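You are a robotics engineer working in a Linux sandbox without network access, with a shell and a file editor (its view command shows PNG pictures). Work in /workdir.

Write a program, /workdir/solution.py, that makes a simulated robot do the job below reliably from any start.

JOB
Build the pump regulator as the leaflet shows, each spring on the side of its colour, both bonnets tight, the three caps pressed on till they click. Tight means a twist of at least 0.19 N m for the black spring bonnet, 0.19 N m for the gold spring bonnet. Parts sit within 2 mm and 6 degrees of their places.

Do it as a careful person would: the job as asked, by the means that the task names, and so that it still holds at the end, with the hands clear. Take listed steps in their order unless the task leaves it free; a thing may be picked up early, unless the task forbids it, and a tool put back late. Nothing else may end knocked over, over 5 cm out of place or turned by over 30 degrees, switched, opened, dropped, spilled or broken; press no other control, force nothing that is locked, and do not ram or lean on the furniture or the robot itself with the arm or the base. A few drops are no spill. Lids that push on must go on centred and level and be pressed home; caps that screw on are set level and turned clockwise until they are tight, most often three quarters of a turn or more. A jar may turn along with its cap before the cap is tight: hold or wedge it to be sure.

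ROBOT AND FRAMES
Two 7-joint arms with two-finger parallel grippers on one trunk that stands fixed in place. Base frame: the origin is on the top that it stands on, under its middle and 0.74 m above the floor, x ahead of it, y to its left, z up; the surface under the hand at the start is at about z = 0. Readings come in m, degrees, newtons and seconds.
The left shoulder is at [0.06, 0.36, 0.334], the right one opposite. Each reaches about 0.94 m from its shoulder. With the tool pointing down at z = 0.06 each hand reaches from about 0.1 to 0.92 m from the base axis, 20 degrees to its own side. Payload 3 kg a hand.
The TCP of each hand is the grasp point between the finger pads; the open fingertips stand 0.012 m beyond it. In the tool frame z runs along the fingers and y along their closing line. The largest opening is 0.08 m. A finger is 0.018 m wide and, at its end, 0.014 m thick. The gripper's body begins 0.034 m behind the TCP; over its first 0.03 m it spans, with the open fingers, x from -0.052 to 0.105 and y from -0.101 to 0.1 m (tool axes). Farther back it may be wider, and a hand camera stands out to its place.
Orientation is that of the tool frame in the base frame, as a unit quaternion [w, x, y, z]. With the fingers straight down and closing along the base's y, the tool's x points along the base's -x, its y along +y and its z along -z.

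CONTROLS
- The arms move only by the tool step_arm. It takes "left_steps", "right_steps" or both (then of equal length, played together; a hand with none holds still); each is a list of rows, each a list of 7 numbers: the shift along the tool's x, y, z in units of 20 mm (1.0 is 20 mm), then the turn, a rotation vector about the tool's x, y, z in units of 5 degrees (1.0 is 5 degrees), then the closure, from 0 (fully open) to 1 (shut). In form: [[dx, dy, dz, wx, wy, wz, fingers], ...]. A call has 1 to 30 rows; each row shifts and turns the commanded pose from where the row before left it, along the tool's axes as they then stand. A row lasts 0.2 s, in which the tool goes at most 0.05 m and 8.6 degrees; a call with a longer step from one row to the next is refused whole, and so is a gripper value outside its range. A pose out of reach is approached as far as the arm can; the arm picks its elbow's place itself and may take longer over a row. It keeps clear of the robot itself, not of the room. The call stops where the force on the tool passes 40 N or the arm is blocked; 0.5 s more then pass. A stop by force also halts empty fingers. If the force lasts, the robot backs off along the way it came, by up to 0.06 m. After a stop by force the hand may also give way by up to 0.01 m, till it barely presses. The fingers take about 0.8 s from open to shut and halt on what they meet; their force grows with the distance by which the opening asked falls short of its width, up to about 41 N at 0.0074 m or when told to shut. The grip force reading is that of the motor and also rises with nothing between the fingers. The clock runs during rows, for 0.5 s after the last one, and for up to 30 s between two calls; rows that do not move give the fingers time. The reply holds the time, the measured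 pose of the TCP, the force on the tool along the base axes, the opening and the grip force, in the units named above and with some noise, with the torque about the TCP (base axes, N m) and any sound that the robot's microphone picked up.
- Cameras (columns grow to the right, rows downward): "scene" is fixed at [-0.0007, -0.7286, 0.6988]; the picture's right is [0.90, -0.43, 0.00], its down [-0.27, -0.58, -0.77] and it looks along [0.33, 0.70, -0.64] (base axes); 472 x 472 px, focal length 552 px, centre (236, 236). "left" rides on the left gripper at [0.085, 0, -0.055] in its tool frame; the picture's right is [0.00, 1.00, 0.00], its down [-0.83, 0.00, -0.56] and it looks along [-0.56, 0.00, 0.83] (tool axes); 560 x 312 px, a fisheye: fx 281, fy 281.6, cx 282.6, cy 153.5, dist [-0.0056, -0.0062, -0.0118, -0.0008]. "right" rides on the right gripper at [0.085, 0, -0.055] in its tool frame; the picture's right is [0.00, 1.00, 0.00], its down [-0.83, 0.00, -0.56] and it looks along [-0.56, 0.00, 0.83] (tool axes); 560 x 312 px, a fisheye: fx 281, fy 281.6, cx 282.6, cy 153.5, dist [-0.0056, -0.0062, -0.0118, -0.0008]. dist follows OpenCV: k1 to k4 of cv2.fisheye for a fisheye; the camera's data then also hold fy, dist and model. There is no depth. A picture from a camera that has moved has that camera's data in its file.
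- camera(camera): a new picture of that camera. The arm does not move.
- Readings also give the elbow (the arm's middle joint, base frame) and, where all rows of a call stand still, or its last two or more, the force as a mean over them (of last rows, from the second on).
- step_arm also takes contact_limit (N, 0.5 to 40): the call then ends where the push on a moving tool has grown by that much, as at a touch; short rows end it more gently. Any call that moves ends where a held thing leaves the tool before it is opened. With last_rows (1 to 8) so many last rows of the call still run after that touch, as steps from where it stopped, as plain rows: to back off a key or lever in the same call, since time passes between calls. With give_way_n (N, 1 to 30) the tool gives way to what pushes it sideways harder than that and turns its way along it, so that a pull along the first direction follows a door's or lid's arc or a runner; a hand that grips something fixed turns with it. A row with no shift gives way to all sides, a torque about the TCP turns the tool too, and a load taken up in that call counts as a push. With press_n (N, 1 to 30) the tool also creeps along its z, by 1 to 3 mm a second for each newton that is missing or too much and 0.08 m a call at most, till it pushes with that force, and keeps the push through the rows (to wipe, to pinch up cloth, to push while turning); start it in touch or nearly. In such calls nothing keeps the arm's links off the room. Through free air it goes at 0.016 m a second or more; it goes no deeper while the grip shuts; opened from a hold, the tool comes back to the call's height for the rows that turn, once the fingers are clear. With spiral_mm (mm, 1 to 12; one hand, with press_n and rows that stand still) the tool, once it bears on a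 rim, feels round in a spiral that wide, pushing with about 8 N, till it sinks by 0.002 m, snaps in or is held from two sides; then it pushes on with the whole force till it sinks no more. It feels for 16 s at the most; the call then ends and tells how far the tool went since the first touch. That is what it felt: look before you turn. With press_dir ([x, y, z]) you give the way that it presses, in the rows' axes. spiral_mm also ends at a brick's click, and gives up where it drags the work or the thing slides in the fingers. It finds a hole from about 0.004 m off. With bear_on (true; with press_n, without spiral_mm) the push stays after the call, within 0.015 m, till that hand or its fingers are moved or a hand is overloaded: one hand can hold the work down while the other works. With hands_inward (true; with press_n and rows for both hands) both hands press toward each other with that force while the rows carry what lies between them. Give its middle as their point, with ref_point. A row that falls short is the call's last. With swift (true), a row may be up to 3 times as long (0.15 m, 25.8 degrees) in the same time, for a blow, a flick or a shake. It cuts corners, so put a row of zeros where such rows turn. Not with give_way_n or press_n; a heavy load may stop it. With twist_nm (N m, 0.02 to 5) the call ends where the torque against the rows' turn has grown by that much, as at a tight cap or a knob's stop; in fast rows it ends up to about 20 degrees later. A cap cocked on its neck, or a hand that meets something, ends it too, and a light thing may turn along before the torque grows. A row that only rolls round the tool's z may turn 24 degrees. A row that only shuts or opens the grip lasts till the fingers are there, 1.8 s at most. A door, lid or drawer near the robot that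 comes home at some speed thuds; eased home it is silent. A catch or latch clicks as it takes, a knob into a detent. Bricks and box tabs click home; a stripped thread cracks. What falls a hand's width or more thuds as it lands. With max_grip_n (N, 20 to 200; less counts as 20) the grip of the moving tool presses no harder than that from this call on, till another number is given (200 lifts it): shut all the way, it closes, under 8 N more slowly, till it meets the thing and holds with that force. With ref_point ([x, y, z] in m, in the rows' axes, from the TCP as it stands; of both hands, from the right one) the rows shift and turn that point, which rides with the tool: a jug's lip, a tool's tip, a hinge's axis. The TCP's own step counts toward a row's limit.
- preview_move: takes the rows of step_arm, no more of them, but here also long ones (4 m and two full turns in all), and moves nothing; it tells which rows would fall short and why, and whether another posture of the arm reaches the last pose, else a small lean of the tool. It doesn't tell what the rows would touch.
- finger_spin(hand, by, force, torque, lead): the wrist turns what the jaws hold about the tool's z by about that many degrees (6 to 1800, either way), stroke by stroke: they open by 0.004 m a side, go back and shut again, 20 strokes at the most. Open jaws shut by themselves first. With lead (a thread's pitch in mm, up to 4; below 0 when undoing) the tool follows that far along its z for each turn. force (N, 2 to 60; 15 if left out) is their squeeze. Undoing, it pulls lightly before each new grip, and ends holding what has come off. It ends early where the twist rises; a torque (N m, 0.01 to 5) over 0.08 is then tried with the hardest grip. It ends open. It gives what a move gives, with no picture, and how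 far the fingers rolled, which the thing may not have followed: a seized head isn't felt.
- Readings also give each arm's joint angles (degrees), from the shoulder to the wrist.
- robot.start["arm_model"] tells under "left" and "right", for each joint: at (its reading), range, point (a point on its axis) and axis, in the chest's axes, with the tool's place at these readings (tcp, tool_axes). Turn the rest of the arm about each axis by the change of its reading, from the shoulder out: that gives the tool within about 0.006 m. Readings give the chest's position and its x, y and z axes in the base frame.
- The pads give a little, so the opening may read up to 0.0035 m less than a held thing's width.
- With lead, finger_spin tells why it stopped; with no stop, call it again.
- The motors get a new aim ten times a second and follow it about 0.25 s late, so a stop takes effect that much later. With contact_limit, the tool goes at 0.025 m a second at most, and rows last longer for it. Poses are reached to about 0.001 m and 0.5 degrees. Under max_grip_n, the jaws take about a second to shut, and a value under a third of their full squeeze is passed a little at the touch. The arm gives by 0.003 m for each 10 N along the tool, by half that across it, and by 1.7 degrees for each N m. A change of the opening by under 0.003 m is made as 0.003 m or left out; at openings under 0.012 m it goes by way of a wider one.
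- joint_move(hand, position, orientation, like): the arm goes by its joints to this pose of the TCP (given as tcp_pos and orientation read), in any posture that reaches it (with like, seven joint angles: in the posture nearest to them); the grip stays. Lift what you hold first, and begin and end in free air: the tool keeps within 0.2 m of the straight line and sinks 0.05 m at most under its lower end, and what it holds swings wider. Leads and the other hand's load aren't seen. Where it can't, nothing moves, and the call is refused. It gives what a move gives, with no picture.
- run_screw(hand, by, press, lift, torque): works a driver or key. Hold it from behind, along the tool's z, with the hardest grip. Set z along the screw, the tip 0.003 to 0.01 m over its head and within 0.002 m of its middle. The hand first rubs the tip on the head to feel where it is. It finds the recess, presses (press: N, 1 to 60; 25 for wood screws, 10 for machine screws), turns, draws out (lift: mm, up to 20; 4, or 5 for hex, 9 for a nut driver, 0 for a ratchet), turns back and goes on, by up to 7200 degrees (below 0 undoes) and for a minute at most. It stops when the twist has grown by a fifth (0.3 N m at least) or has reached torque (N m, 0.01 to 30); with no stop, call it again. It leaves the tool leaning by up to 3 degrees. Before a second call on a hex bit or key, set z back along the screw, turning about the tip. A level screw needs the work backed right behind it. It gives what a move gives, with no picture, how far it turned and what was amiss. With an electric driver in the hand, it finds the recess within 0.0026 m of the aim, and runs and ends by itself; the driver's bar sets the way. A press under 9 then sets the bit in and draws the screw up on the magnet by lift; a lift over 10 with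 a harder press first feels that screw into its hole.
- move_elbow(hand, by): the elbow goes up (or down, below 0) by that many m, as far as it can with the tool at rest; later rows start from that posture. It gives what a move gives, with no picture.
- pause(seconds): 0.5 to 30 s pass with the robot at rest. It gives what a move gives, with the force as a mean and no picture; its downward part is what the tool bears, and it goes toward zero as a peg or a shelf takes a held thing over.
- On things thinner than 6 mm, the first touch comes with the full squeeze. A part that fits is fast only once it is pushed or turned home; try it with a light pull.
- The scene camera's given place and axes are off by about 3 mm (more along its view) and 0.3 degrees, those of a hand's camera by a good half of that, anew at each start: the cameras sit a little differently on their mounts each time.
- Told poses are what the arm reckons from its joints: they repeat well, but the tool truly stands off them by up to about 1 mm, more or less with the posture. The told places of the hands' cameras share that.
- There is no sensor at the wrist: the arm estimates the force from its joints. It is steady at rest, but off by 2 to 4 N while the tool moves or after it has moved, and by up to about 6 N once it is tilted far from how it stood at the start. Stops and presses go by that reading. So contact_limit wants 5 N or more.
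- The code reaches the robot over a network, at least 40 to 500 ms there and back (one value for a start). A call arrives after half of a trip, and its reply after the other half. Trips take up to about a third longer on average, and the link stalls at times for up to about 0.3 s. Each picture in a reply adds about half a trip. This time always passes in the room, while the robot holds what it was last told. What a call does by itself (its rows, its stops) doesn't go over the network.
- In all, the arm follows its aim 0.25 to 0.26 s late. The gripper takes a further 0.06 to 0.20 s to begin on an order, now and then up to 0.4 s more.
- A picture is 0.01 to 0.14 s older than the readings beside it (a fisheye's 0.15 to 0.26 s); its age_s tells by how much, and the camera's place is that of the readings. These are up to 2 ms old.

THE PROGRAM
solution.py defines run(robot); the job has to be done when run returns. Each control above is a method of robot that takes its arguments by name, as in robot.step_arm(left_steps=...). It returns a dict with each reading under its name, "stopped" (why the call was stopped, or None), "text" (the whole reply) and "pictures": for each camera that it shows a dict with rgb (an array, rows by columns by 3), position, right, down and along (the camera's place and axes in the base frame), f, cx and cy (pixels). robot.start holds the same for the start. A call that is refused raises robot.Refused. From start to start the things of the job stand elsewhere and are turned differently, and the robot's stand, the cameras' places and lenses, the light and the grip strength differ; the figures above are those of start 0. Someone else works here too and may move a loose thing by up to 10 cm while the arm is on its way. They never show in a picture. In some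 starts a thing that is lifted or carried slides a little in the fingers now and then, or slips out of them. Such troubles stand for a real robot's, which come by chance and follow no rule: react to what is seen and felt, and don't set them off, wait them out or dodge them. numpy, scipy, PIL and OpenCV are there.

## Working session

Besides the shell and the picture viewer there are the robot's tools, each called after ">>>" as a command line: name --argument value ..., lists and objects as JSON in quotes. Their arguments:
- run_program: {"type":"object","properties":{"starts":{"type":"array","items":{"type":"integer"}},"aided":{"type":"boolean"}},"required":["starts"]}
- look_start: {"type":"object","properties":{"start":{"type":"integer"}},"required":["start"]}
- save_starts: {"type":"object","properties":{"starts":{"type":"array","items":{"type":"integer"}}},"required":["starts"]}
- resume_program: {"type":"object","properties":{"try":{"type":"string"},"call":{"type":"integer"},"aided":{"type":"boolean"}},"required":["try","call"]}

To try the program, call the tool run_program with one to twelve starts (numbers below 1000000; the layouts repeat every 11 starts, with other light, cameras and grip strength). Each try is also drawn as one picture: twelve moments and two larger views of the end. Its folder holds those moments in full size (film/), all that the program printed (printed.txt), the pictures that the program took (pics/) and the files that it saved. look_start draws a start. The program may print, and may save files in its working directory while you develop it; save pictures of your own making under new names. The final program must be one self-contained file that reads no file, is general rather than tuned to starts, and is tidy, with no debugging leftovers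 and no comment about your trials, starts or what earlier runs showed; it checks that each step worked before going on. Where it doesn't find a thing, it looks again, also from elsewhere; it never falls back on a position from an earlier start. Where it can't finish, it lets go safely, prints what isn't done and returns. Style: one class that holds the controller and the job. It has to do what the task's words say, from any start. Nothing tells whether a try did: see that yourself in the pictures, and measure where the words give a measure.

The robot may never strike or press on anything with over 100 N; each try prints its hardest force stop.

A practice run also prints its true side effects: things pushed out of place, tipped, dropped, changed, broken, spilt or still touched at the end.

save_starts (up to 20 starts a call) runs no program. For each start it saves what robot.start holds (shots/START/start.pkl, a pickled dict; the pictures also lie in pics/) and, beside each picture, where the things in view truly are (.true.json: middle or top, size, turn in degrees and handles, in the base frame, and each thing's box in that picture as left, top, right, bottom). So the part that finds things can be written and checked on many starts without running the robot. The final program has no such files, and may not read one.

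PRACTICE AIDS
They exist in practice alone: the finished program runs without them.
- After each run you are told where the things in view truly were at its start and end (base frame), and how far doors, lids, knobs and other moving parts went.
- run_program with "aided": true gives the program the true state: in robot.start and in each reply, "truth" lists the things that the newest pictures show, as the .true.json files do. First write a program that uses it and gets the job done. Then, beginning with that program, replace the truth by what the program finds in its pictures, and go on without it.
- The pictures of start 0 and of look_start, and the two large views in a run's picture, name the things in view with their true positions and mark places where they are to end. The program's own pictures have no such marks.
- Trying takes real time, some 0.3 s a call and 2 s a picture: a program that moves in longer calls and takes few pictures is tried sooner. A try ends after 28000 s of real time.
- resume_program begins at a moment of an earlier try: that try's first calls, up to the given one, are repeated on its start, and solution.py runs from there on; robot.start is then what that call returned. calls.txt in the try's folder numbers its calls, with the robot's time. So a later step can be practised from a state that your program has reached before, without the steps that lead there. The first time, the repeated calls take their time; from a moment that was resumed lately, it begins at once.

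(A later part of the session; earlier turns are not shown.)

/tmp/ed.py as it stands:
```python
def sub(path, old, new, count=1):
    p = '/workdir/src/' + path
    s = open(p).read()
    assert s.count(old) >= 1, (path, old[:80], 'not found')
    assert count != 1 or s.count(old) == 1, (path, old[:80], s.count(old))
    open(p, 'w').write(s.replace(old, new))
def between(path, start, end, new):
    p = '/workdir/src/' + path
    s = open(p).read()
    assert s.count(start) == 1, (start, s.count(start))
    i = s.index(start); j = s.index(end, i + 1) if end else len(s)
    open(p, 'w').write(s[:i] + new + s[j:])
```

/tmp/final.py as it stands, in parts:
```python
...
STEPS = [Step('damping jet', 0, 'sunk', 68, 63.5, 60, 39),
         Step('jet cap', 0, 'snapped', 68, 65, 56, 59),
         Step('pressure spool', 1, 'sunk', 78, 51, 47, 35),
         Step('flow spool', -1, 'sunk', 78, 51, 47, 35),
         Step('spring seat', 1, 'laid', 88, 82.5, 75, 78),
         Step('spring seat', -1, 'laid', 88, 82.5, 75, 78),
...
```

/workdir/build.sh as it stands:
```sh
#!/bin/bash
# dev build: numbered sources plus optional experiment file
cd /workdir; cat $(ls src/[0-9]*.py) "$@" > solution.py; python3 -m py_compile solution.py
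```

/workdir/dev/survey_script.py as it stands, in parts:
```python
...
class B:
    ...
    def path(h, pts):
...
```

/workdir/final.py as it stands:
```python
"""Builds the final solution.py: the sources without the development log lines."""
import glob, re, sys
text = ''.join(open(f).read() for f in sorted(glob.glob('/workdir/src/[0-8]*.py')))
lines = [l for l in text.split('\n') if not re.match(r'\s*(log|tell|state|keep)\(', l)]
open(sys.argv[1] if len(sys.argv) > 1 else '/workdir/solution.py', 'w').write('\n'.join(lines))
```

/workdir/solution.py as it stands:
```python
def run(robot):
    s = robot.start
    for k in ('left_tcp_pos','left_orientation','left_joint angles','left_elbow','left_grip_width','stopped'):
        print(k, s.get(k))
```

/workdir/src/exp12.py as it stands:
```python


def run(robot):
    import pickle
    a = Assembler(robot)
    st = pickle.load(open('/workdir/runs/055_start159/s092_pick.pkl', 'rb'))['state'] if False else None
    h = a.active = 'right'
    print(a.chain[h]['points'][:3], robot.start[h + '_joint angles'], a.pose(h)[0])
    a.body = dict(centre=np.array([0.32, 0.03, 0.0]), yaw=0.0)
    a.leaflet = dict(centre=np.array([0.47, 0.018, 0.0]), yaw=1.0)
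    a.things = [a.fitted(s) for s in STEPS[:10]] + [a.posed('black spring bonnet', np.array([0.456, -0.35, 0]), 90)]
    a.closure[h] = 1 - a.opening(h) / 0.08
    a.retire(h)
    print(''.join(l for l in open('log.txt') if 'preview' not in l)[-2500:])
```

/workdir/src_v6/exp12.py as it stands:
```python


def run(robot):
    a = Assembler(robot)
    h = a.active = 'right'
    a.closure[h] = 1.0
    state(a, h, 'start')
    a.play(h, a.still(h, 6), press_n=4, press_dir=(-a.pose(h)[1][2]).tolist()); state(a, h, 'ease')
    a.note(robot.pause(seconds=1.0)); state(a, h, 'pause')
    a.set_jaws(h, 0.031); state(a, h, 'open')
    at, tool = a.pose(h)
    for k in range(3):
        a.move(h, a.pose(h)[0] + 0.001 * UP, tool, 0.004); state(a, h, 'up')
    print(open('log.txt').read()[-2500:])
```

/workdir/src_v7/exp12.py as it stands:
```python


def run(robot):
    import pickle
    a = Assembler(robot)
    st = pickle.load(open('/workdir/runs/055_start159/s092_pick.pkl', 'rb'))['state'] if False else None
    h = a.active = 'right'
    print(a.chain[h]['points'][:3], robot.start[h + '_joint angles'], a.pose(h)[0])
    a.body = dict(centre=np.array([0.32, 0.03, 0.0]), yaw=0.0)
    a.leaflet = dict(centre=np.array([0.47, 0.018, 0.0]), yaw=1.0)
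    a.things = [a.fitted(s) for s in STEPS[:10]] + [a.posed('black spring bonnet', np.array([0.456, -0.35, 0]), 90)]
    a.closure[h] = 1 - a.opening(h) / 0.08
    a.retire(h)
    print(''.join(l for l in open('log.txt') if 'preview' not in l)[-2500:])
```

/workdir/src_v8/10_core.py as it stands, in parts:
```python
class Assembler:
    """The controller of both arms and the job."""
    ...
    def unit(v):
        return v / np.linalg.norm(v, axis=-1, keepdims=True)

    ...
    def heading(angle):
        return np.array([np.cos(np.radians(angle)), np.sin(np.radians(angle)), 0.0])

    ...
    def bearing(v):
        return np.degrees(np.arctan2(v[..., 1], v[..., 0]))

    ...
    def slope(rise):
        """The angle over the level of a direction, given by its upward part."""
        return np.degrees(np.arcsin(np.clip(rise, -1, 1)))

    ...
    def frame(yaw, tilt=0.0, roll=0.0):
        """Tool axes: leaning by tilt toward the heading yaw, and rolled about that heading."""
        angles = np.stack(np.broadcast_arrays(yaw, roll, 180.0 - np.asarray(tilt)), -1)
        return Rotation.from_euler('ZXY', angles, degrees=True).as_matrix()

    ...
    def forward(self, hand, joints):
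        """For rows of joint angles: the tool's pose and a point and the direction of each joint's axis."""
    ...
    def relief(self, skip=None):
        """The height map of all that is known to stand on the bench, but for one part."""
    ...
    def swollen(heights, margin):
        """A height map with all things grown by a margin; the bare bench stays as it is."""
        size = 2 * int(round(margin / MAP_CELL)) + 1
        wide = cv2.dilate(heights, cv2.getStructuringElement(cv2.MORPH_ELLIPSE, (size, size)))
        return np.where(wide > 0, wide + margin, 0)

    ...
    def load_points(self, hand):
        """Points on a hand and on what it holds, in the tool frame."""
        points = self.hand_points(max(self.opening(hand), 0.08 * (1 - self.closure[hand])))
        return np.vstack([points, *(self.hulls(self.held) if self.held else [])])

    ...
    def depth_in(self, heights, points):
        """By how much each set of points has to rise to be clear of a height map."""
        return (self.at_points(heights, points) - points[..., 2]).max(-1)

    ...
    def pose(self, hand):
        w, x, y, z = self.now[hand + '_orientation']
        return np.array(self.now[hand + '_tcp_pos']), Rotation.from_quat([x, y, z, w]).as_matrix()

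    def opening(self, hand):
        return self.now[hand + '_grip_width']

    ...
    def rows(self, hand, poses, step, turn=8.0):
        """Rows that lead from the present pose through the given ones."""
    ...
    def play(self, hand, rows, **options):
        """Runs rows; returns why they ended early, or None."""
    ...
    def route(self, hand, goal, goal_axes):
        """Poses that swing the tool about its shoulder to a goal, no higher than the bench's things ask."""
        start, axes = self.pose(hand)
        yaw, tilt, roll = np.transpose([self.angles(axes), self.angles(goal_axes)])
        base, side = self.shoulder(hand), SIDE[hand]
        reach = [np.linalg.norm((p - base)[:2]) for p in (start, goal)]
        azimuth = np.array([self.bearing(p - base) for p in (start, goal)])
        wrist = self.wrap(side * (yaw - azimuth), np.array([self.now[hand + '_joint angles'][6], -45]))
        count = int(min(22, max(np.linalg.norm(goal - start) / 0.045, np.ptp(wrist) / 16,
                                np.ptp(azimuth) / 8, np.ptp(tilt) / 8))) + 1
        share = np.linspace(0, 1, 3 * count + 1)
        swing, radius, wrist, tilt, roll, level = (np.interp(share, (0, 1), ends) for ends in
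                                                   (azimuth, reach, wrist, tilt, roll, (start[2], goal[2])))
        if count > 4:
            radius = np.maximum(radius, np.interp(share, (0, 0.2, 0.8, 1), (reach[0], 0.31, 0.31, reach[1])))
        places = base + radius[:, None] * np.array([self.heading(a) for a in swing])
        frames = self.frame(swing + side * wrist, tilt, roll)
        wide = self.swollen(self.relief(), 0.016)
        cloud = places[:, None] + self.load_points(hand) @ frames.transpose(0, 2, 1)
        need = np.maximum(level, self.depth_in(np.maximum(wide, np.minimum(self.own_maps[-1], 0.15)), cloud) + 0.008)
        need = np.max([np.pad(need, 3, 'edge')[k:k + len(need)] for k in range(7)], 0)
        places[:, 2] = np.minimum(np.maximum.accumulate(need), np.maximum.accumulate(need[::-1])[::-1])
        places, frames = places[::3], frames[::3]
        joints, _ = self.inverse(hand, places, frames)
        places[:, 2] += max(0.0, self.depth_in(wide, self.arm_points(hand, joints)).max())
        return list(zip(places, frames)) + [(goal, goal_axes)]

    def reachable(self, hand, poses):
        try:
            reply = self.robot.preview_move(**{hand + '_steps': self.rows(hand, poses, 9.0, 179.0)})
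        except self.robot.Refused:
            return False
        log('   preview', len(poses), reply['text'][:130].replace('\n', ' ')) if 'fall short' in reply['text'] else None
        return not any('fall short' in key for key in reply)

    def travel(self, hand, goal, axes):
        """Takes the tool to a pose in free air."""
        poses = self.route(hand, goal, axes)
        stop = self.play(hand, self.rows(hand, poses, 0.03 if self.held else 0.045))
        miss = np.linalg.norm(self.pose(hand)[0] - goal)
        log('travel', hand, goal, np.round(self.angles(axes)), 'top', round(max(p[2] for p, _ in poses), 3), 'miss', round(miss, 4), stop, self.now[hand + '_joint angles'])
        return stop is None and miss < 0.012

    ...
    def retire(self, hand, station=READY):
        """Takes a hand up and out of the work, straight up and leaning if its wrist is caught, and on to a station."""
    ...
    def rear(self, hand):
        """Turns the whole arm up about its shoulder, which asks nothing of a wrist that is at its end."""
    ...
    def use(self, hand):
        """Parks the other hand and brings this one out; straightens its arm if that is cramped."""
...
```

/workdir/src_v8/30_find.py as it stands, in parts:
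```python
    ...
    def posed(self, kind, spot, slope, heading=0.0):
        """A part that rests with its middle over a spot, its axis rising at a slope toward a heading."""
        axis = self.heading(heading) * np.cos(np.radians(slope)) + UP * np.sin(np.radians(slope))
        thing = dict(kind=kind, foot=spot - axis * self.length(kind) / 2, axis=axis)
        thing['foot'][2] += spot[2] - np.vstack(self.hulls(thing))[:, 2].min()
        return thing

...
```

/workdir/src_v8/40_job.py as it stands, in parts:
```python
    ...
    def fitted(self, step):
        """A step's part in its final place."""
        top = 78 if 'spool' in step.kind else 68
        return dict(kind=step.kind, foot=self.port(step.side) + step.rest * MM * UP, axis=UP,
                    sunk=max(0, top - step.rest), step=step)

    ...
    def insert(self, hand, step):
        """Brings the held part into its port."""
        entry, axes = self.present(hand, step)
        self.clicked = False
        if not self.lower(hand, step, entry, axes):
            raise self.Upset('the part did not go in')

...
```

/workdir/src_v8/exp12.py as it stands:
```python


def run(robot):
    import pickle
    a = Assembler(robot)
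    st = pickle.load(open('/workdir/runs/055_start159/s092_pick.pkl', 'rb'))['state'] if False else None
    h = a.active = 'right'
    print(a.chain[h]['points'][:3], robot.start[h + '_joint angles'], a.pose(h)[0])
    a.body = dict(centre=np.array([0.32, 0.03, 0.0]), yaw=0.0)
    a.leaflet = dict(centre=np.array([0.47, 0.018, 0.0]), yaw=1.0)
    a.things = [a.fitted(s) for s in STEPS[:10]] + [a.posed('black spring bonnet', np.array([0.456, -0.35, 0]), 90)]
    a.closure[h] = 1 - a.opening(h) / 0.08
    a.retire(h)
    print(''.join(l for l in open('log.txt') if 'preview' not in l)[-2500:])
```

>>> resume_program --try "068_start175" --call 566

```text
start 175: the program ran to its end; ended at 965 s after 0 calls; force stops 0; side effects: none; picture: runs/070_start175/film.png
truly, at the start (base frame, m): pressure spool middle [0.249, 0.015, 0.033], turned -104.0 degrees; spring seat middle [0.121, 0.085, 0.008], turned -143.0 degrees; red regulator spring middle [0.335, -0.071, 0.018], turned -73.0 degrees; spring guide middle [0.192, 0.12, 0.011], turned -51.0 degrees; flow spool middle [0.296, 0.329, 0.027], turned 151.0 degrees; spring seat middle [0.345, -0.357, 0.008], turned 9.0 degrees; green regulator spring middle [0.279, 0.476, 0.018], turned -141.0 degrees; spring guide middle [0.38, 0.091, 0.011], turned 5.0 degrees; damping jet middle [0.15, 0.236, 0.009], turned -158.0 degrees; black spring bonnet middle [0.39, -0.034, 0.017], turned -83.0 degrees; red tamper cap middle [0.11, 0.207, 0.009], turned -79.0 degrees; gold spring bonnet middle [0.358, 0.425, 0.019], turned 152.0 degrees; green tamper cap middle [0.375, -0.163, 0.009], turned 2.0 degrees; jet cap middle [0.394, 0.222, 0.012], turned -16.0 degrees; regulator leaflet middle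 [0.577, 0.132, 0.133], turned -91.0 degrees
truly, at the end (base frame, m): pressure spool middle [0.32, 0.128, 0.062], turned 46.0 degrees; red regulator spring middle [0.32, 0.128, 0.105], turned 47.0 degrees; flow spool middle [0.32, 0.032, 0.062], turned -7.0 degrees; spring seat middle [0.32, 0.032, 0.086], turned -120.0 degrees; green regulator spring middle [0.321, 0.032, 0.105], turned 89.0 degrees; spring guide middle [0.321, 0.032, 0.122], turned 5.0 degrees; black spring bonnet middle [0.32, 0.128, 0.109], turned -41.0 degrees; red tamper cap middle [0.11, 0.207, 0.009], turned -79.0 degrees; gold spring bonnet middle [0.42, 0.419, 0.042], turned 59.0 degrees; green tamper cap middle [0.375, -0.163, 0.009], turned 2.0 degrees; jet cap middle [0.32, 0.08, 0.071], turned -14.0 degrees; right spool carrier middle [0.23, 0.32, 0.009], turned -90.0 degrees; regulator leaflet middle [0.577, 0.132, 0.133], turned -91.0 degrees; valve coil middle [0.364, -0.81, 0.022], turned -90.0 degrees; valve coil middle [0.364, -0.885, 0.022], turned -90.0 degrees; valve coil middle [0.364, -0.96, 0.022], turned -90.0 degrees
left_tcp_pos [0.4197, 0.4186, 0.1192]
left_orientation [0.212, 0.785, 0.453, -0.366]
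left_joint angles [-16.8, 16.2, -5.8, 135.4, 30.3, 74.8, -163.7]
left_elbow [0.217, 0.416, 0.615]
left_grip_width 0.0548
stopped None
```

```bash
cd /workdir && cat > /tmp/e1.py <<'EOF'
import sys; sys.path.insert(0, '/tmp')
from ed import *
between('10_core.py', '    def rear(self, hand):', '    def use(self, hand):', '''    def rear(self, hand):
        """Turns the whole arm up about its shoulder, and on the way eases the joints that are near their ends."""
        chain, joints = self.chain[hand], np.radians(self.now[hand + '_joint angles'])
        at, pivot = self.pose(hand)[0], chain['points'][1]
        room, shares = self.swollen(self.relief(), 0.004), np.linspace(0, 1, 13)[1:, None]
        rise = (10 - self.slope(self.unit(at - pivot)[2])) * self.heading(self.bearing(at - pivot) - 90)
        for spare, veer in product(np.radians([20, 8, 0]), (0, 25, -25, 50, -50)):
            eased = np.clip(joints, *(chain['limits'] + [spare, -spare]).T)
            tcps, tools, _, _ = self.forward(hand, joints + np.minimum(2 * shares, 1) * (eased - joints))
            turns = (Rotation.from_rotvec(shares * veer * SIDE[hand] * UP, degrees=True)
                     * Rotation.from_rotvec(shares * rise, degrees=True))
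            places, frames = pivot + turns.apply(tcps - pivot), turns.as_matrix() @ tools
            cloud = places[:, None] + self.load_points(hand) @ frames.transpose(0, 2, 1)
            if self.depth_in(room, cloud).max() < 0 and self.reachable(hand, list(zip(places, frames))):
                self.play(hand, self.rows(hand, zip(places, frames), 0.03))
                log('   reared', spare, veer, self.pose(hand)[0], self.now[hand + '_joint angles'], self.now['stopped'])
                return

''')
EOF
python3 /tmp/e1.py && cat > src/exp15.py <<'EOF'


def run(robot):
    a = Assembler(robot)
    h = a.active = 'left'
    print(robot.start[h + '_joint angles'], a.pose(h)[0])
    a.body = dict(centre=np.array([0.32, 0.08, 0.0]), yaw=0.0)
    a.leaflet = dict(centre=np.array([0.477, 0.132, 0.0]), yaw=-1.0)
    a.things = [a.fitted(s) for s in STEPS[:11]] + [a.posed('gold spring bonnet', np.array([0.42, 0.419, 0]), 90)]
    a.closure[h] = 1 - a.opening(h) / 0.08
    try:
        a.retire(h)
    except a.Failed as e:
        print('FAILED', e)
    print(open('log.txt').read()[-4500:])
EOF
./build.sh src/exp15.py
```

```text
(no output)
```

>>> resume_program --try "068_start175" --call 569

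```text
start 175: the program ran to its end; ended at 992 s after 45 calls; force stops 0; side effects: none; picture: runs/071_start175/film.png
truly, at the start (base frame, m): pressure spool middle [0.249, 0.015, 0.033], turned -104.0 degrees; spring seat middle [0.121, 0.085, 0.008], turned -143.0 degrees; red regulator spring middle [0.335, -0.071, 0.018], turned -73.0 degrees; spring guide middle [0.192, 0.12, 0.011], turned -51.0 degrees; flow spool middle [0.296, 0.329, 0.027], turned 151.0 degrees; spring seat middle [0.345, -0.357, 0.008], turned 9.0 degrees; green regulator spring middle [0.279, 0.476, 0.018], turned -141.0 degrees; spring guide middle [0.38, 0.091, 0.011], turned 5.0 degrees; damping jet middle [0.15, 0.236, 0.009], turned -158.0 degrees; black spring bonnet middle [0.39, -0.034, 0.017], turned -83.0 degrees; red tamper cap middle [0.11, 0.207, 0.009], turned -79.0 degrees; gold spring bonnet middle [0.358, 0.425, 0.019], turned 152.0 degrees; green tamper cap middle [0.375, -0.163, 0.009], turned 2.0 degrees; jet cap middle [0.394, 0.222, 0.012], turned -16.0 degrees; regulator leaflet middle [0.577, 0.132, 0.133], turned -91.0 degrees
truly, at the end (base frame, m): spring seat middle [0.32, 0.032, 0.086], turned -120.0 degrees; green regulator spring middle [0.321, 0.032, 0.105], turned 89.0 degrees; spring guide middle [0.321, 0.032, 0.122], turned 5.0 degrees; black spring bonnet middle [0.32, 0.128, 0.109], turned -41.0 degrees; red tamper cap middle [0.11, 0.207, 0.009], turned -79.0 degrees; gold spring bonnet middle [0.42, 0.419, 0.042], turned 59.0 degrees; jet cap middle [0.32, 0.08, 0.071], turned -14.0 degrees; valve coil middle [0.364, -0.81, 0.022], turned -90.0 degrees; valve coil middle [0.364, -0.885, 0.022], turned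 -90.0 degrees; right spool carrier middle [0.23, 0.32, 0.009], turned -90.0 degrees; regulator leaflet middle [0.577, 0.132, 0.133], turned -91.0 degrees; valve coil middle [0.364, -0.96, 0.022], turned -90.0 degrees
grees; anothe
   preview 2 left hand would fall short: row 1, 2 (row 1: joint 5, 6 at its end (1 is at the shoulder); short by 0.092 m and 1.0 degrees; anoth
   preview 2 left hand would fall short: row 1, 2 (row 1: joint 5, 6 at its end (1 is at the shoulder); short by 0.09 m and 0.0 degrees; anothe
   preview 2 left hand would fall short: row 1, 2 (row 1: joint 5, 6 at its end (1 is at the shoulder); short by 0.092 m and 0.0 degrees; anoth
   preview 2 left hand would fall short: row 1, 2 (row 1: joint 5, 6 at its end (1 is at the shoulder); short by 0.079 m and 1.0 degrees; anoth
   preview 2 left hand would fall short: row 1, 2 (row 1: joint 5, 6 at its end (1 is at the shoulder); short by 0.08 m and 1.0 degrees; anothe
   preview 2 left hand would fall short: row 1, 2 (row 1: joint 5, 6 at its end (1 is at the shoulder); short by 0.045 m and 1.0 degrees; anoth
   preview 2 left hand would fall short: row 1, 2 (row 1: joint 5, 6 at its end (1 is at the shoulder); short by 0.057 m and 1.0 degrees; anoth
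   preview 2 left hand would fall short: row 2 (row 2: joint 5, 6 at its end (1 is at the shoulder); short by 0.291 m and 0.0 degrees; another 
   preview 2 left hand would fall short: row 2 (row 2: joint 5, 6 at its end (1 is at the shoulder); short by 0.268 m and 0.0 degrees; another 
   preview 2 left hand would fall short: row 2 (row 2: joint 5, 6 at its end (1 is at the shoulder); short by 0.268 m and 0.0 degrees; another 
   preview 2 left hand would fall short: row 2 (row 2: joint 5, 6 at its end (1 is at the shoulder); short by 0.261 m and 0.0 degrees; another 
   preview 2 left hand would fall short: row 2 (row 2: joint 5, 6 at its end (1 is at the shoulder); short by 0.258 m and 1.0 degrees; another 
   preview 2 left hand would fall short: row 2 (row 2: joint 5, 6 at its end (1 is at the shoulder); short by 0.253 m and 0.0 degrees; another 
   preview 2 left hand would fall short: row 2 (row 2: joint 5, 6 at its end (1 is at the shoulder); short by 0.254 m and 0.0 degrees; another 
   preview 12 left hand would fall short: row 12 (row 12: joint 1, 5 at its end (1 is at the shoulder); short by 0.03 m and 4.0 degrees; another
   preview 12 left hand would fall short: row 9, 10, 11, 12 (row 9: joint 1, 5 at its end (1 is at the shoulder); short by 0.032 m and 4.0 degre
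   reared 0.3490658503988659 -25 [0.5498 0.244  0.4699] [-145.5, 23.1, 164.0, 127.6, 160.5, -9.8, -87.0] None
swing left [-11.6, -29.6, -0.3, 143.9, -0.1, 65.4, -12.0] None 991.9
```

```bash
cd /workdir && cat > /tmp/e2.py <<'EOF'
import sys; sys.path.insert(0, '/tmp')
from ed import *
sub('10_core.py', '''        at, pivot = self.pose(hand)[0], chain['points'][1]
        room, shares = self.swollen(self.relief(), 0.004), np.linspace(0, 1, 13)[1:, None]
        rise = (10 - self.slope(self.unit(at - pivot)[2])) * self.heading(self.bearing(at - pivot) - 90)
''', '''        room, shares = self.swollen(self.relief(), 0.004), np.linspace(0, 1, 13)[1:, None]
''')
sub('10_core.py', '''            turns = (Rotation.from_rotvec(shares * veer''', '''            arms = tcps - chain['points'][1]
            rise = (4 - self.slope(self.unit(arms[-1])[2])) * self.heading(self.bearing(arms[-1]) - 90)
            turns = (Rotation.from_rotvec(shares * veer''')
sub('10_core.py', "places, frames = pivot + turns.apply(tcps - pivot), turns", "places, frames = chain['points'][1] + turns.apply(arms), turns")
sub('10_core.py', '''        places = base + radius[:, None]''', '''        if np.ptp(wrist) > 45 and self.frame(side * wrist, tilt, roll)[:, 0, 2].max() > 0.2:
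            # A wrist that turns while the tool leans outward may flip over, so the turn is made upright.
            wrist = np.interp(share, (0.2, 0.8), wrist[[0, -1]])
            tilt, roll = (np.interp(share, (0, 0.2, 0.8, 1), (lean[0], 0, 0, lean[-1])) for lean in (tilt, roll))
            log('   upright turn', np.round([wrist[0], wrist[-1], tilt[0], tilt[-1]]))
        places = base + radius[:, None]''')
EOF
python3 /tmp/e2.py && cat > src/exp16.py <<'EOF'


def run(robot):
    a = Assembler(robot)
    h = a.active = 'left'
    print(robot.start[h + '_joint angles'], a.pose(h)[0], a.frame(0.0, 30)[:, 2])
    a.body = dict(centre=np.array([0.32, 0.08, 0.0]), yaw=0.0)
    a.leaflet = dict(centre=np.array([0.477, 0.132, 0.0]), yaw=-1.0)
    a.things = [a.fitted(s) for s in STEPS[:11]] + [a.posed('gold spring bonnet', np.array([0.42, 0.419, 0]), 90)]
    a.closure[h] = 1 - a.opening(h) / 0.08
    goal = np.array([0.4197, 0.4185, 0.1222]), a.frame(110.0)
    print(a.reachable(h, a.route(h, *goal)))
    print(a.travel(h, *goal))
    print(open('log.txt').read()[-2500:])
EOF
./build.sh src/exp16.py; grep -n "#" final.py | head
```

```text
(no output)
```

>>> resume_program --try "068_start175" --call 566

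```text
start 175: the program ran to its end; ended at 976 s after 3 calls; force stops 0; side effects: none; picture: runs/072_start175/film.png
truly, at the start (base frame, m): pressure spool middle [0.249, 0.015, 0.033], turned -104.0 degrees; spring seat middle [0.121, 0.085, 0.008], turned -143.0 degrees; red regulator spring middle [0.335, -0.071, 0.018], turned -73.0 degrees; spring guide middle [0.192, 0.12, 0.011], turned -51.0 degrees; flow spool middle [0.296, 0.329, 0.027], turned 151.0 degrees; spring seat middle [0.345, -0.357, 0.008], turned 9.0 degrees; green regulator spring middle [0.279, 0.476, 0.018], turned -141.0 degrees; spring guide middle [0.38, 0.091, 0.011], turned 5.0 degrees; damping jet middle [0.15, 0.236, 0.009], turned -158.0 degrees; black spring bonnet middle [0.39, -0.034, 0.017], turned -83.0 degrees; red tamper cap middle [0.11, 0.207, 0.009], turned -79.0 degrees; gold spring bonnet middle [0.358, 0.425, 0.019], turned 152.0 degrees; green tamper cap middle [0.375, -0.163, 0.009], turned 2.0 degrees; jet cap middle [0.394, 0.222, 0.012], turned -16.0 degrees; regulator leaflet middle [0.577, 0.132, 0.133], turned -91.0 degrees
truly, at the end (base frame, m): spring seat middle [0.32, 0.032, 0.086], turned -120.0 degrees; green regulator spring middle [0.321, 0.032, 0.105], turned 89.0 degrees; spring guide middle [0.321, 0.032, 0.122], turned 5.0 degrees; black spring bonnet middle [0.32, 0.128, 0.109], turned -41.0 degrees; red tamper cap middle [0.11, 0.207, 0.009], turned -79.0 degrees; gold spring bonnet middle [0.42, 0.419, 0.042], turned 59.0 degrees; green tamper cap middle [0.375, -0.163, 0.009], turned 2.0 degrees; jet cap middle [0.32, 0.08, 0.071], turned -14.0 degrees; right spool carrier middle [0.23, 0.32, 0.009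], turned -90.0 degrees; regulator leaflet middle [0.577, 0.132, 0.133], turned -91.0 degrees; valve coil middle [0.364, -0.81, 0.022], turned -90.0 degrees; valve coil middle [0.364, -0.885, 0.022], turned -90.0 degrees; valve coil middle [0.364, -0.96, 0.022], turned -90.0 degrees
[-16.8, 16.2, -5.8, 135.4, 30.3, 74.8, -163.7] [0.4197 0.4186 0.1192] [ 0.5    0.    -0.866]
True
True
   upright turn [-129.  101.   50.    0.]
   upright turn [-129.  101.   50.    0.]
travel left [0.4197 0.4185 0.1222] [110.   0.   0.] top 0.122 miss 0.0011 None [-22.7, -4.6, 14.2, 162.5, 2.6, 22.1, 99.1]
```

```bash
cd /workdir && sed -i "s/print(open('log.txt').read()\[-4500:\])/print(''.join(l for l in open('log.txt') if 'preview 2 ' not in l)[-1500:])/" src/exp15.py && ./build.sh src/exp15.py
```

```text
(no output)
```

>>> resume_program --try "068_start175" --call 569

```text
start 175: the program ran to its end; ended at 990 s after 43 calls; force stops 0; side effects: none; picture: runs/073_start175/film.png
truly, at the start (base frame, m): pressure spool middle [0.249, 0.015, 0.033], turned -104.0 degrees; spring seat middle [0.121, 0.085, 0.008], turned -143.0 degrees; red regulator spring middle [0.335, -0.071, 0.018], turned -73.0 degrees; spring guide middle [0.192, 0.12, 0.011], turned -51.0 degrees; flow spool middle [0.296, 0.329, 0.027], turned 151.0 degrees; spring seat middle [0.345, -0.357, 0.008], turned 9.0 degrees; green regulator spring middle [0.279, 0.476, 0.018], turned -141.0 degrees; spring guide middle [0.38, 0.091, 0.011], turned 5.0 degrees; damping jet middle [0.15, 0.236, 0.009], turned -158.0 degrees; black spring bonnet middle [0.39, -0.034, 0.017], turned -83.0 degrees; red tamper cap middle [0.11, 0.207, 0.009], turned -79.0 degrees; gold spring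 bonnet middle [0.358, 0.425, 0.019], turned 152.0 degrees; green tamper cap middle [0.375, -0.163, 0.009], turned 2.0 degrees; jet cap middle [0.394, 0.222, 0.012], turned -16.0 degrees; regulator leaflet middle [0.577, 0.132, 0.133], turned -91.0 degrees
truly, at the end (base frame, m): spring seat middle [0.32, 0.032, 0.086], turned -120.0 degrees; green regulator spring middle [0.321, 0.032, 0.105], turned 89.0 degrees; spring guide middle [0.321, 0.032, 0.122], turned 5.0 degrees; black spring bonnet middle [0.32, 0.128, 0.109], turned -41.0 degrees; red tamper cap middle [0.11, 0.207, 0.009], turned -79.0 degrees; gold spring bonnet middle [0.42, 0.419, 0.042], turned 59.0 degrees; jet cap middle [0.32, 0.08, 0.071], turned -14.0 degrees; valve coil middle [0.364, -0.81, 0.022], turned -90.0 degrees; valve coil middle [0.364, -0.885, 0.022], turned -90.0 degrees; right spool carrier middle [0.23, 0.32, 0.009], turned -90.0 degrees; regulator leaflet middle [0.577, 0.132, 0.133], turned -91.0 degrees; valve coil middle [0.364, -0.96, 0.022], turned -90.0 degrees
[-30.9, 19.3, 25.9, 130.2, 164.8, -32.8, -63.7] [0.4197 0.4185 0.1222]
   preview 10 left hand would fall short: row 1, 2, 3, 4, 5, 6, 7, 8, 9, 10 (row 1: joint 5, 6 at its end (1 is at the shoulder); short by 0.031
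   preview 9 left hand would fall short: row 1, 2, 3, 4, 5, 6, 7 (row 1: joint 5, 6 at its end (1 is at the shoulder); short by 0.044 m and 0.0
   preview 9 left hand would fall short: row 1, 2, 3, 4, 5, 6, 7 (row 1: joint 5, 6 at its end (1 is at the shoulder); short by 0.044 m and 0.0
   preview 9 left hand would fall short: row 1, 2, 3, 4, 5, 6, 7 (row 1: joint 5, 6 at its end (1 is at the shoulder); short by 0.044 m and 0.0
   preview 9 left hand would fall short: row 1, 5, 6, 7 (row 1: joint 5, 6 at its end (1 is at the shoulder); short by 0.044 m and 0.0 degrees;
   preview 9 left hand would fall short: row 1, 2, 3, 4, 5, 6, 7, 8 (row 1: joint 5, 6 at its end (1 is at the shoulder); short by 0.044 m and 
   sidestep [0.4194 0.4176 0.1252] left hand out of reach, approached as far as the arm can
   reared 0.3490658503988659 0 [0.569  0.4659 0.3709] [-162.1, 12.2, 153.9, 127.4, 164.3, -9.7, -91.0] None
swing left [-11.7, -29.6, -0.3, 143.8, 0.0, 65.7, -11.7] None 990.1
```

```bash
cd /workdir && ./build.sh src/exp12.py
```

```text
(no output)
```

>>> resume_program --try "055_start159" --call 778

```text
start 159: the program ran to its end; ended at 1236 s after 43 calls; force stops 1, the hardest at 40 N; side effects: none; picture: runs/074_start159/film.png
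truly, at the start (base frame, m): pressure spool middle [0.098, -0.094, 0.033], turned -92.0 degrees; spring seat middle [0.212, 0.038, 0.008], turned 122.0 degrees; red regulator spring middle [0.208, 0.094, 0.018], turned -122.0 degrees; spring guide middle [0.246, -0.24, 0.011], turned -9.0 degrees; flow spool middle [0.434, 0.412, 0.027], turned -11.0 degrees; spring seat middle [0.02, -0.116, 0.008], turned -58.0 degrees; green regulator spring middle [0.052, 0.199, 0.018], turned 143.0 degrees; spring guide middle [0.129, 0.032, 0.011], turned 46.0 degrees; damping jet middle [0.068, 0.116, 0.009], turned 5.0 degrees; black spring bonnet middle [0.446, -0.382, 0.017], turned 49.0 degrees; red tamper cap middle [0.377, 0.358, 0.009], turned -30.0 degrees; gold spring bonnet middle [0.363, 0.21, 0.019], turned -112.0 degrees; green tamper cap middle [0.319, -0.093, 0.009], turned -54.0 degrees; jet cap middle [0.389, 0.004, 0.012], turned -16.0 degrees; regulator leaflet middle [0.568, 0.018, 0.133], turned -89.0 degrees
truly, at the end (base frame, m): spring seat middle [0.32, -0.018, 0.086], turned -109.0 degrees; red regulator spring middle [0.319, 0.078, 0.105], turned -124.0 degrees; spring guide middle [0.319, 0.078, 0.122], turned 51.0 degrees; flow spool middle [0.32, -0.018, 0.062], turned -78.0 degrees; spring seat middle [0.32, 0.078, 0.086], turned -49.0 degrees; green regulator spring middle [0.319, -0.018, 0.105], turned 60.0 degrees; spring guide middle [0.32, -0.019, 0.122], turned -115.0 degrees; black spring bonnet middle [0.456, -0.35, 0.042], turned 20.0 degrees; red tamper cap middle [0.377, 0.358, 0.009], turned -30.0 degrees; gold spring bonnet middle [0.363, 0.21, 0.019], turned -112.0 degrees; green tamper cap middle [0.319, -0.093, 0.009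], turned -54.0 degrees; jet cap middle [0.32, 0.03, 0.071], turned -6.0 degrees
[[ 0.06   -0.3599  0.3339]
 [ 0.06   -0.3599  0.3339]
 [-0.0877 -0.3472  0.613 ]] [-15.6, 24.5, 21.6, 124.4, 163.4, -32.8, -161.8] [ 0.4538 -0.3497  0.1058]
   sidestep [ 0.4507 -0.3501  0.1208] right hand out of reach, approached as far as the arm can
   reared 0.3490658503988659 0 [ 0.6057 -0.3689  0.3725] [-139.1, 8.9, 141.8, 123.0, 163.5, -9.4, -189.4] None
swing right [-11.5, -29.4, -0.4, 143.6, -0.3, 65.9, -12.0] None 1235.9
```

```bash
cd /workdir && python3 final.py && md5sum solution.py && diff /tmp/solution_068.py solution.py; echo ---; grep -n -i "force on the tool \(passed\|went\|rose\)\|40 N\|CLINGS\|passes" runs/055_start159/log.txt | cut -c1-260 | head; echo ---; grep -n "stopped" runs/055_start159/log.txt | grep -v "as much as was asked\|twist\|torque" | cut -c1-300 | head; echo ---; tail -12 runs/074_start159/calls.txt; grep -v preview runs/074_start159/log.txt
```

```text
377eee07167da3012f63eabd24310fbf  solution.py
458a459,462
>         if np.ptp(wrist) > 45 and self.frame(side * wrist, tilt, roll)[:, 0, 2].max() > 0.2:
>             # A wrist that turns while the tool leans outward may flip over, so the turn is made upright.
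>             wrist = np.interp(share, (0.2, 0.8), wrist[[0, -1]])
>             tilt, roll = (np.interp(share, (0, 0.2, 0.8, 1), (lean[0], 0, 0, lean[-1])) for lean in (tilt, roll))
530,531c534,535
<         """Turns the whole arm up about its shoulder, which asks nothing of a wrist that is at its end."""
<         (at, tool), pivot = self.pose(hand), self.chain[hand]['points'][1]
---
>         """Turns the whole arm up about its shoulder, and on the way eases the joints that are near their ends."""
>         chain, joints = self.chain[hand], np.radians(self.now[hand + '_joint angles'])
533,534c537,541
<         rise = (10 - self.slope(self.unit(at - pivot)[2])) * self.heading(self.bearing(at - pivot) - 90)
<         for veer in (0, 25, -25, 50, -50):
---
>         for spare, veer in product(np.radians([20, 8, 0]), (0, 25, -25, 50, -50)):
>             eased = np.clip(joints, *(chain['limits'] + [spare, -spare]).T)
>             tcps, tools, _, _ = self.forward(hand, joints + np.minimum(2 * shares, 1) * (eased - joints))
>             arms = tcps - chain['points'][1]
>             rise = (4 - self.slope(self.unit(arms[-1])[2])) * self.heading(self.bearing(arms[-1]) - 90)
536,537c543,544
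<                      * Rotation.from_rotvec(shares * rise, degrees=True)).as_matrix()
<             places, frames = pivot + turns @ (at - pivot), turns @ tool
---
>                      * Rotation.from_rotvec(shares * rise, degrees=True))
>             places, frames = chain['points'][1] + turns.apply(arms), turns.as_matrix() @ tools
---
222:   spiral sunk 34.4 [ 0.3189 -0.0183  0.0893] F [-2.2  0.2  1.7] T [0.03, -0.33, -0.1] w 0.0138 43.1 stopped in row 2 (left hand): the force on the tool passed its limit at 40 N (the readings are from after the stop); the commanded pose is now the measured
223:    ['stops so far: 1, the hardest at 40 N', 'stopped in row 2 (left hand): the force on the tool passed its limit at 40 N (the readings are from after the stop); the commanded pose is now the measured one']
---
222:   spiral sunk 34.4 [ 0.3189 -0.0183  0.0893] F [-2.2  0.2  1.7] T [0.03, -0.33, -0.1] w 0.0138 43.1 stopped in row 2 (left hand): the force on the tool passed its limit at 40 N (the readings are from after the stop); the commanded pose is now the measured one t 404.7
223:    ['stops so far: 1, the hardest at 40 N', 'stopped in row 2 (left hand): the force on the tool passed its limit at 40 N (the readings are from after the stop); the commanded pose is now the measured one']
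250:LOST spring seat [0.2608 0.0607 0.1225] stopped in row 4 (right hand): the held thing left the tool; the commanded pose is now the measured one
505:LOST green regulator spring [0.1595 0.1455 0.1171] stopped in row 7 (right hand): the held thing left the tool; the commanded pose is now the measured one
---
810 1224.7 s preview_move
811 1224.8 s preview_move
812 1225.1 s preview_move
813 1225.3 s preview_move
814 1225.5 s preview_move
815 1225.7 s preview_move
816 1225.9 s preview_move
817 1226.1 s preview_move
818 1226.2 s preview_move
819 1226.5 s preview_move
820 1230.8 s step_arm
821 1235.9 s joint_move
   sidestep [ 0.4507 -0.3501  0.1208] right hand out of reach, approached as far as the arm can
   reared 0.3490658503988659 0 [ 0.6057 -0.3689  0.3725] [-139.1, 8.9, 141.8, 123.0, 163.5, -9.4, -189.4] None
swing right [-11.5, -29.4, -0.4, 143.6, -0.3, 65.9, -12.0] None 1235.9
```

```bash
cd /workdir && rm -rf src_v9 && cp -r src src_v9 && cp solution.py /tmp/solution_075.py && awk 'length > 120' solution.py | wc -l && grep -n "log(\|tell(\|state(\|open(\|truth" solution.py | head; python3 -m pyflakes solution.py 2>&1 | head
```

```text
0
python3.13: No module named pyflakes
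```

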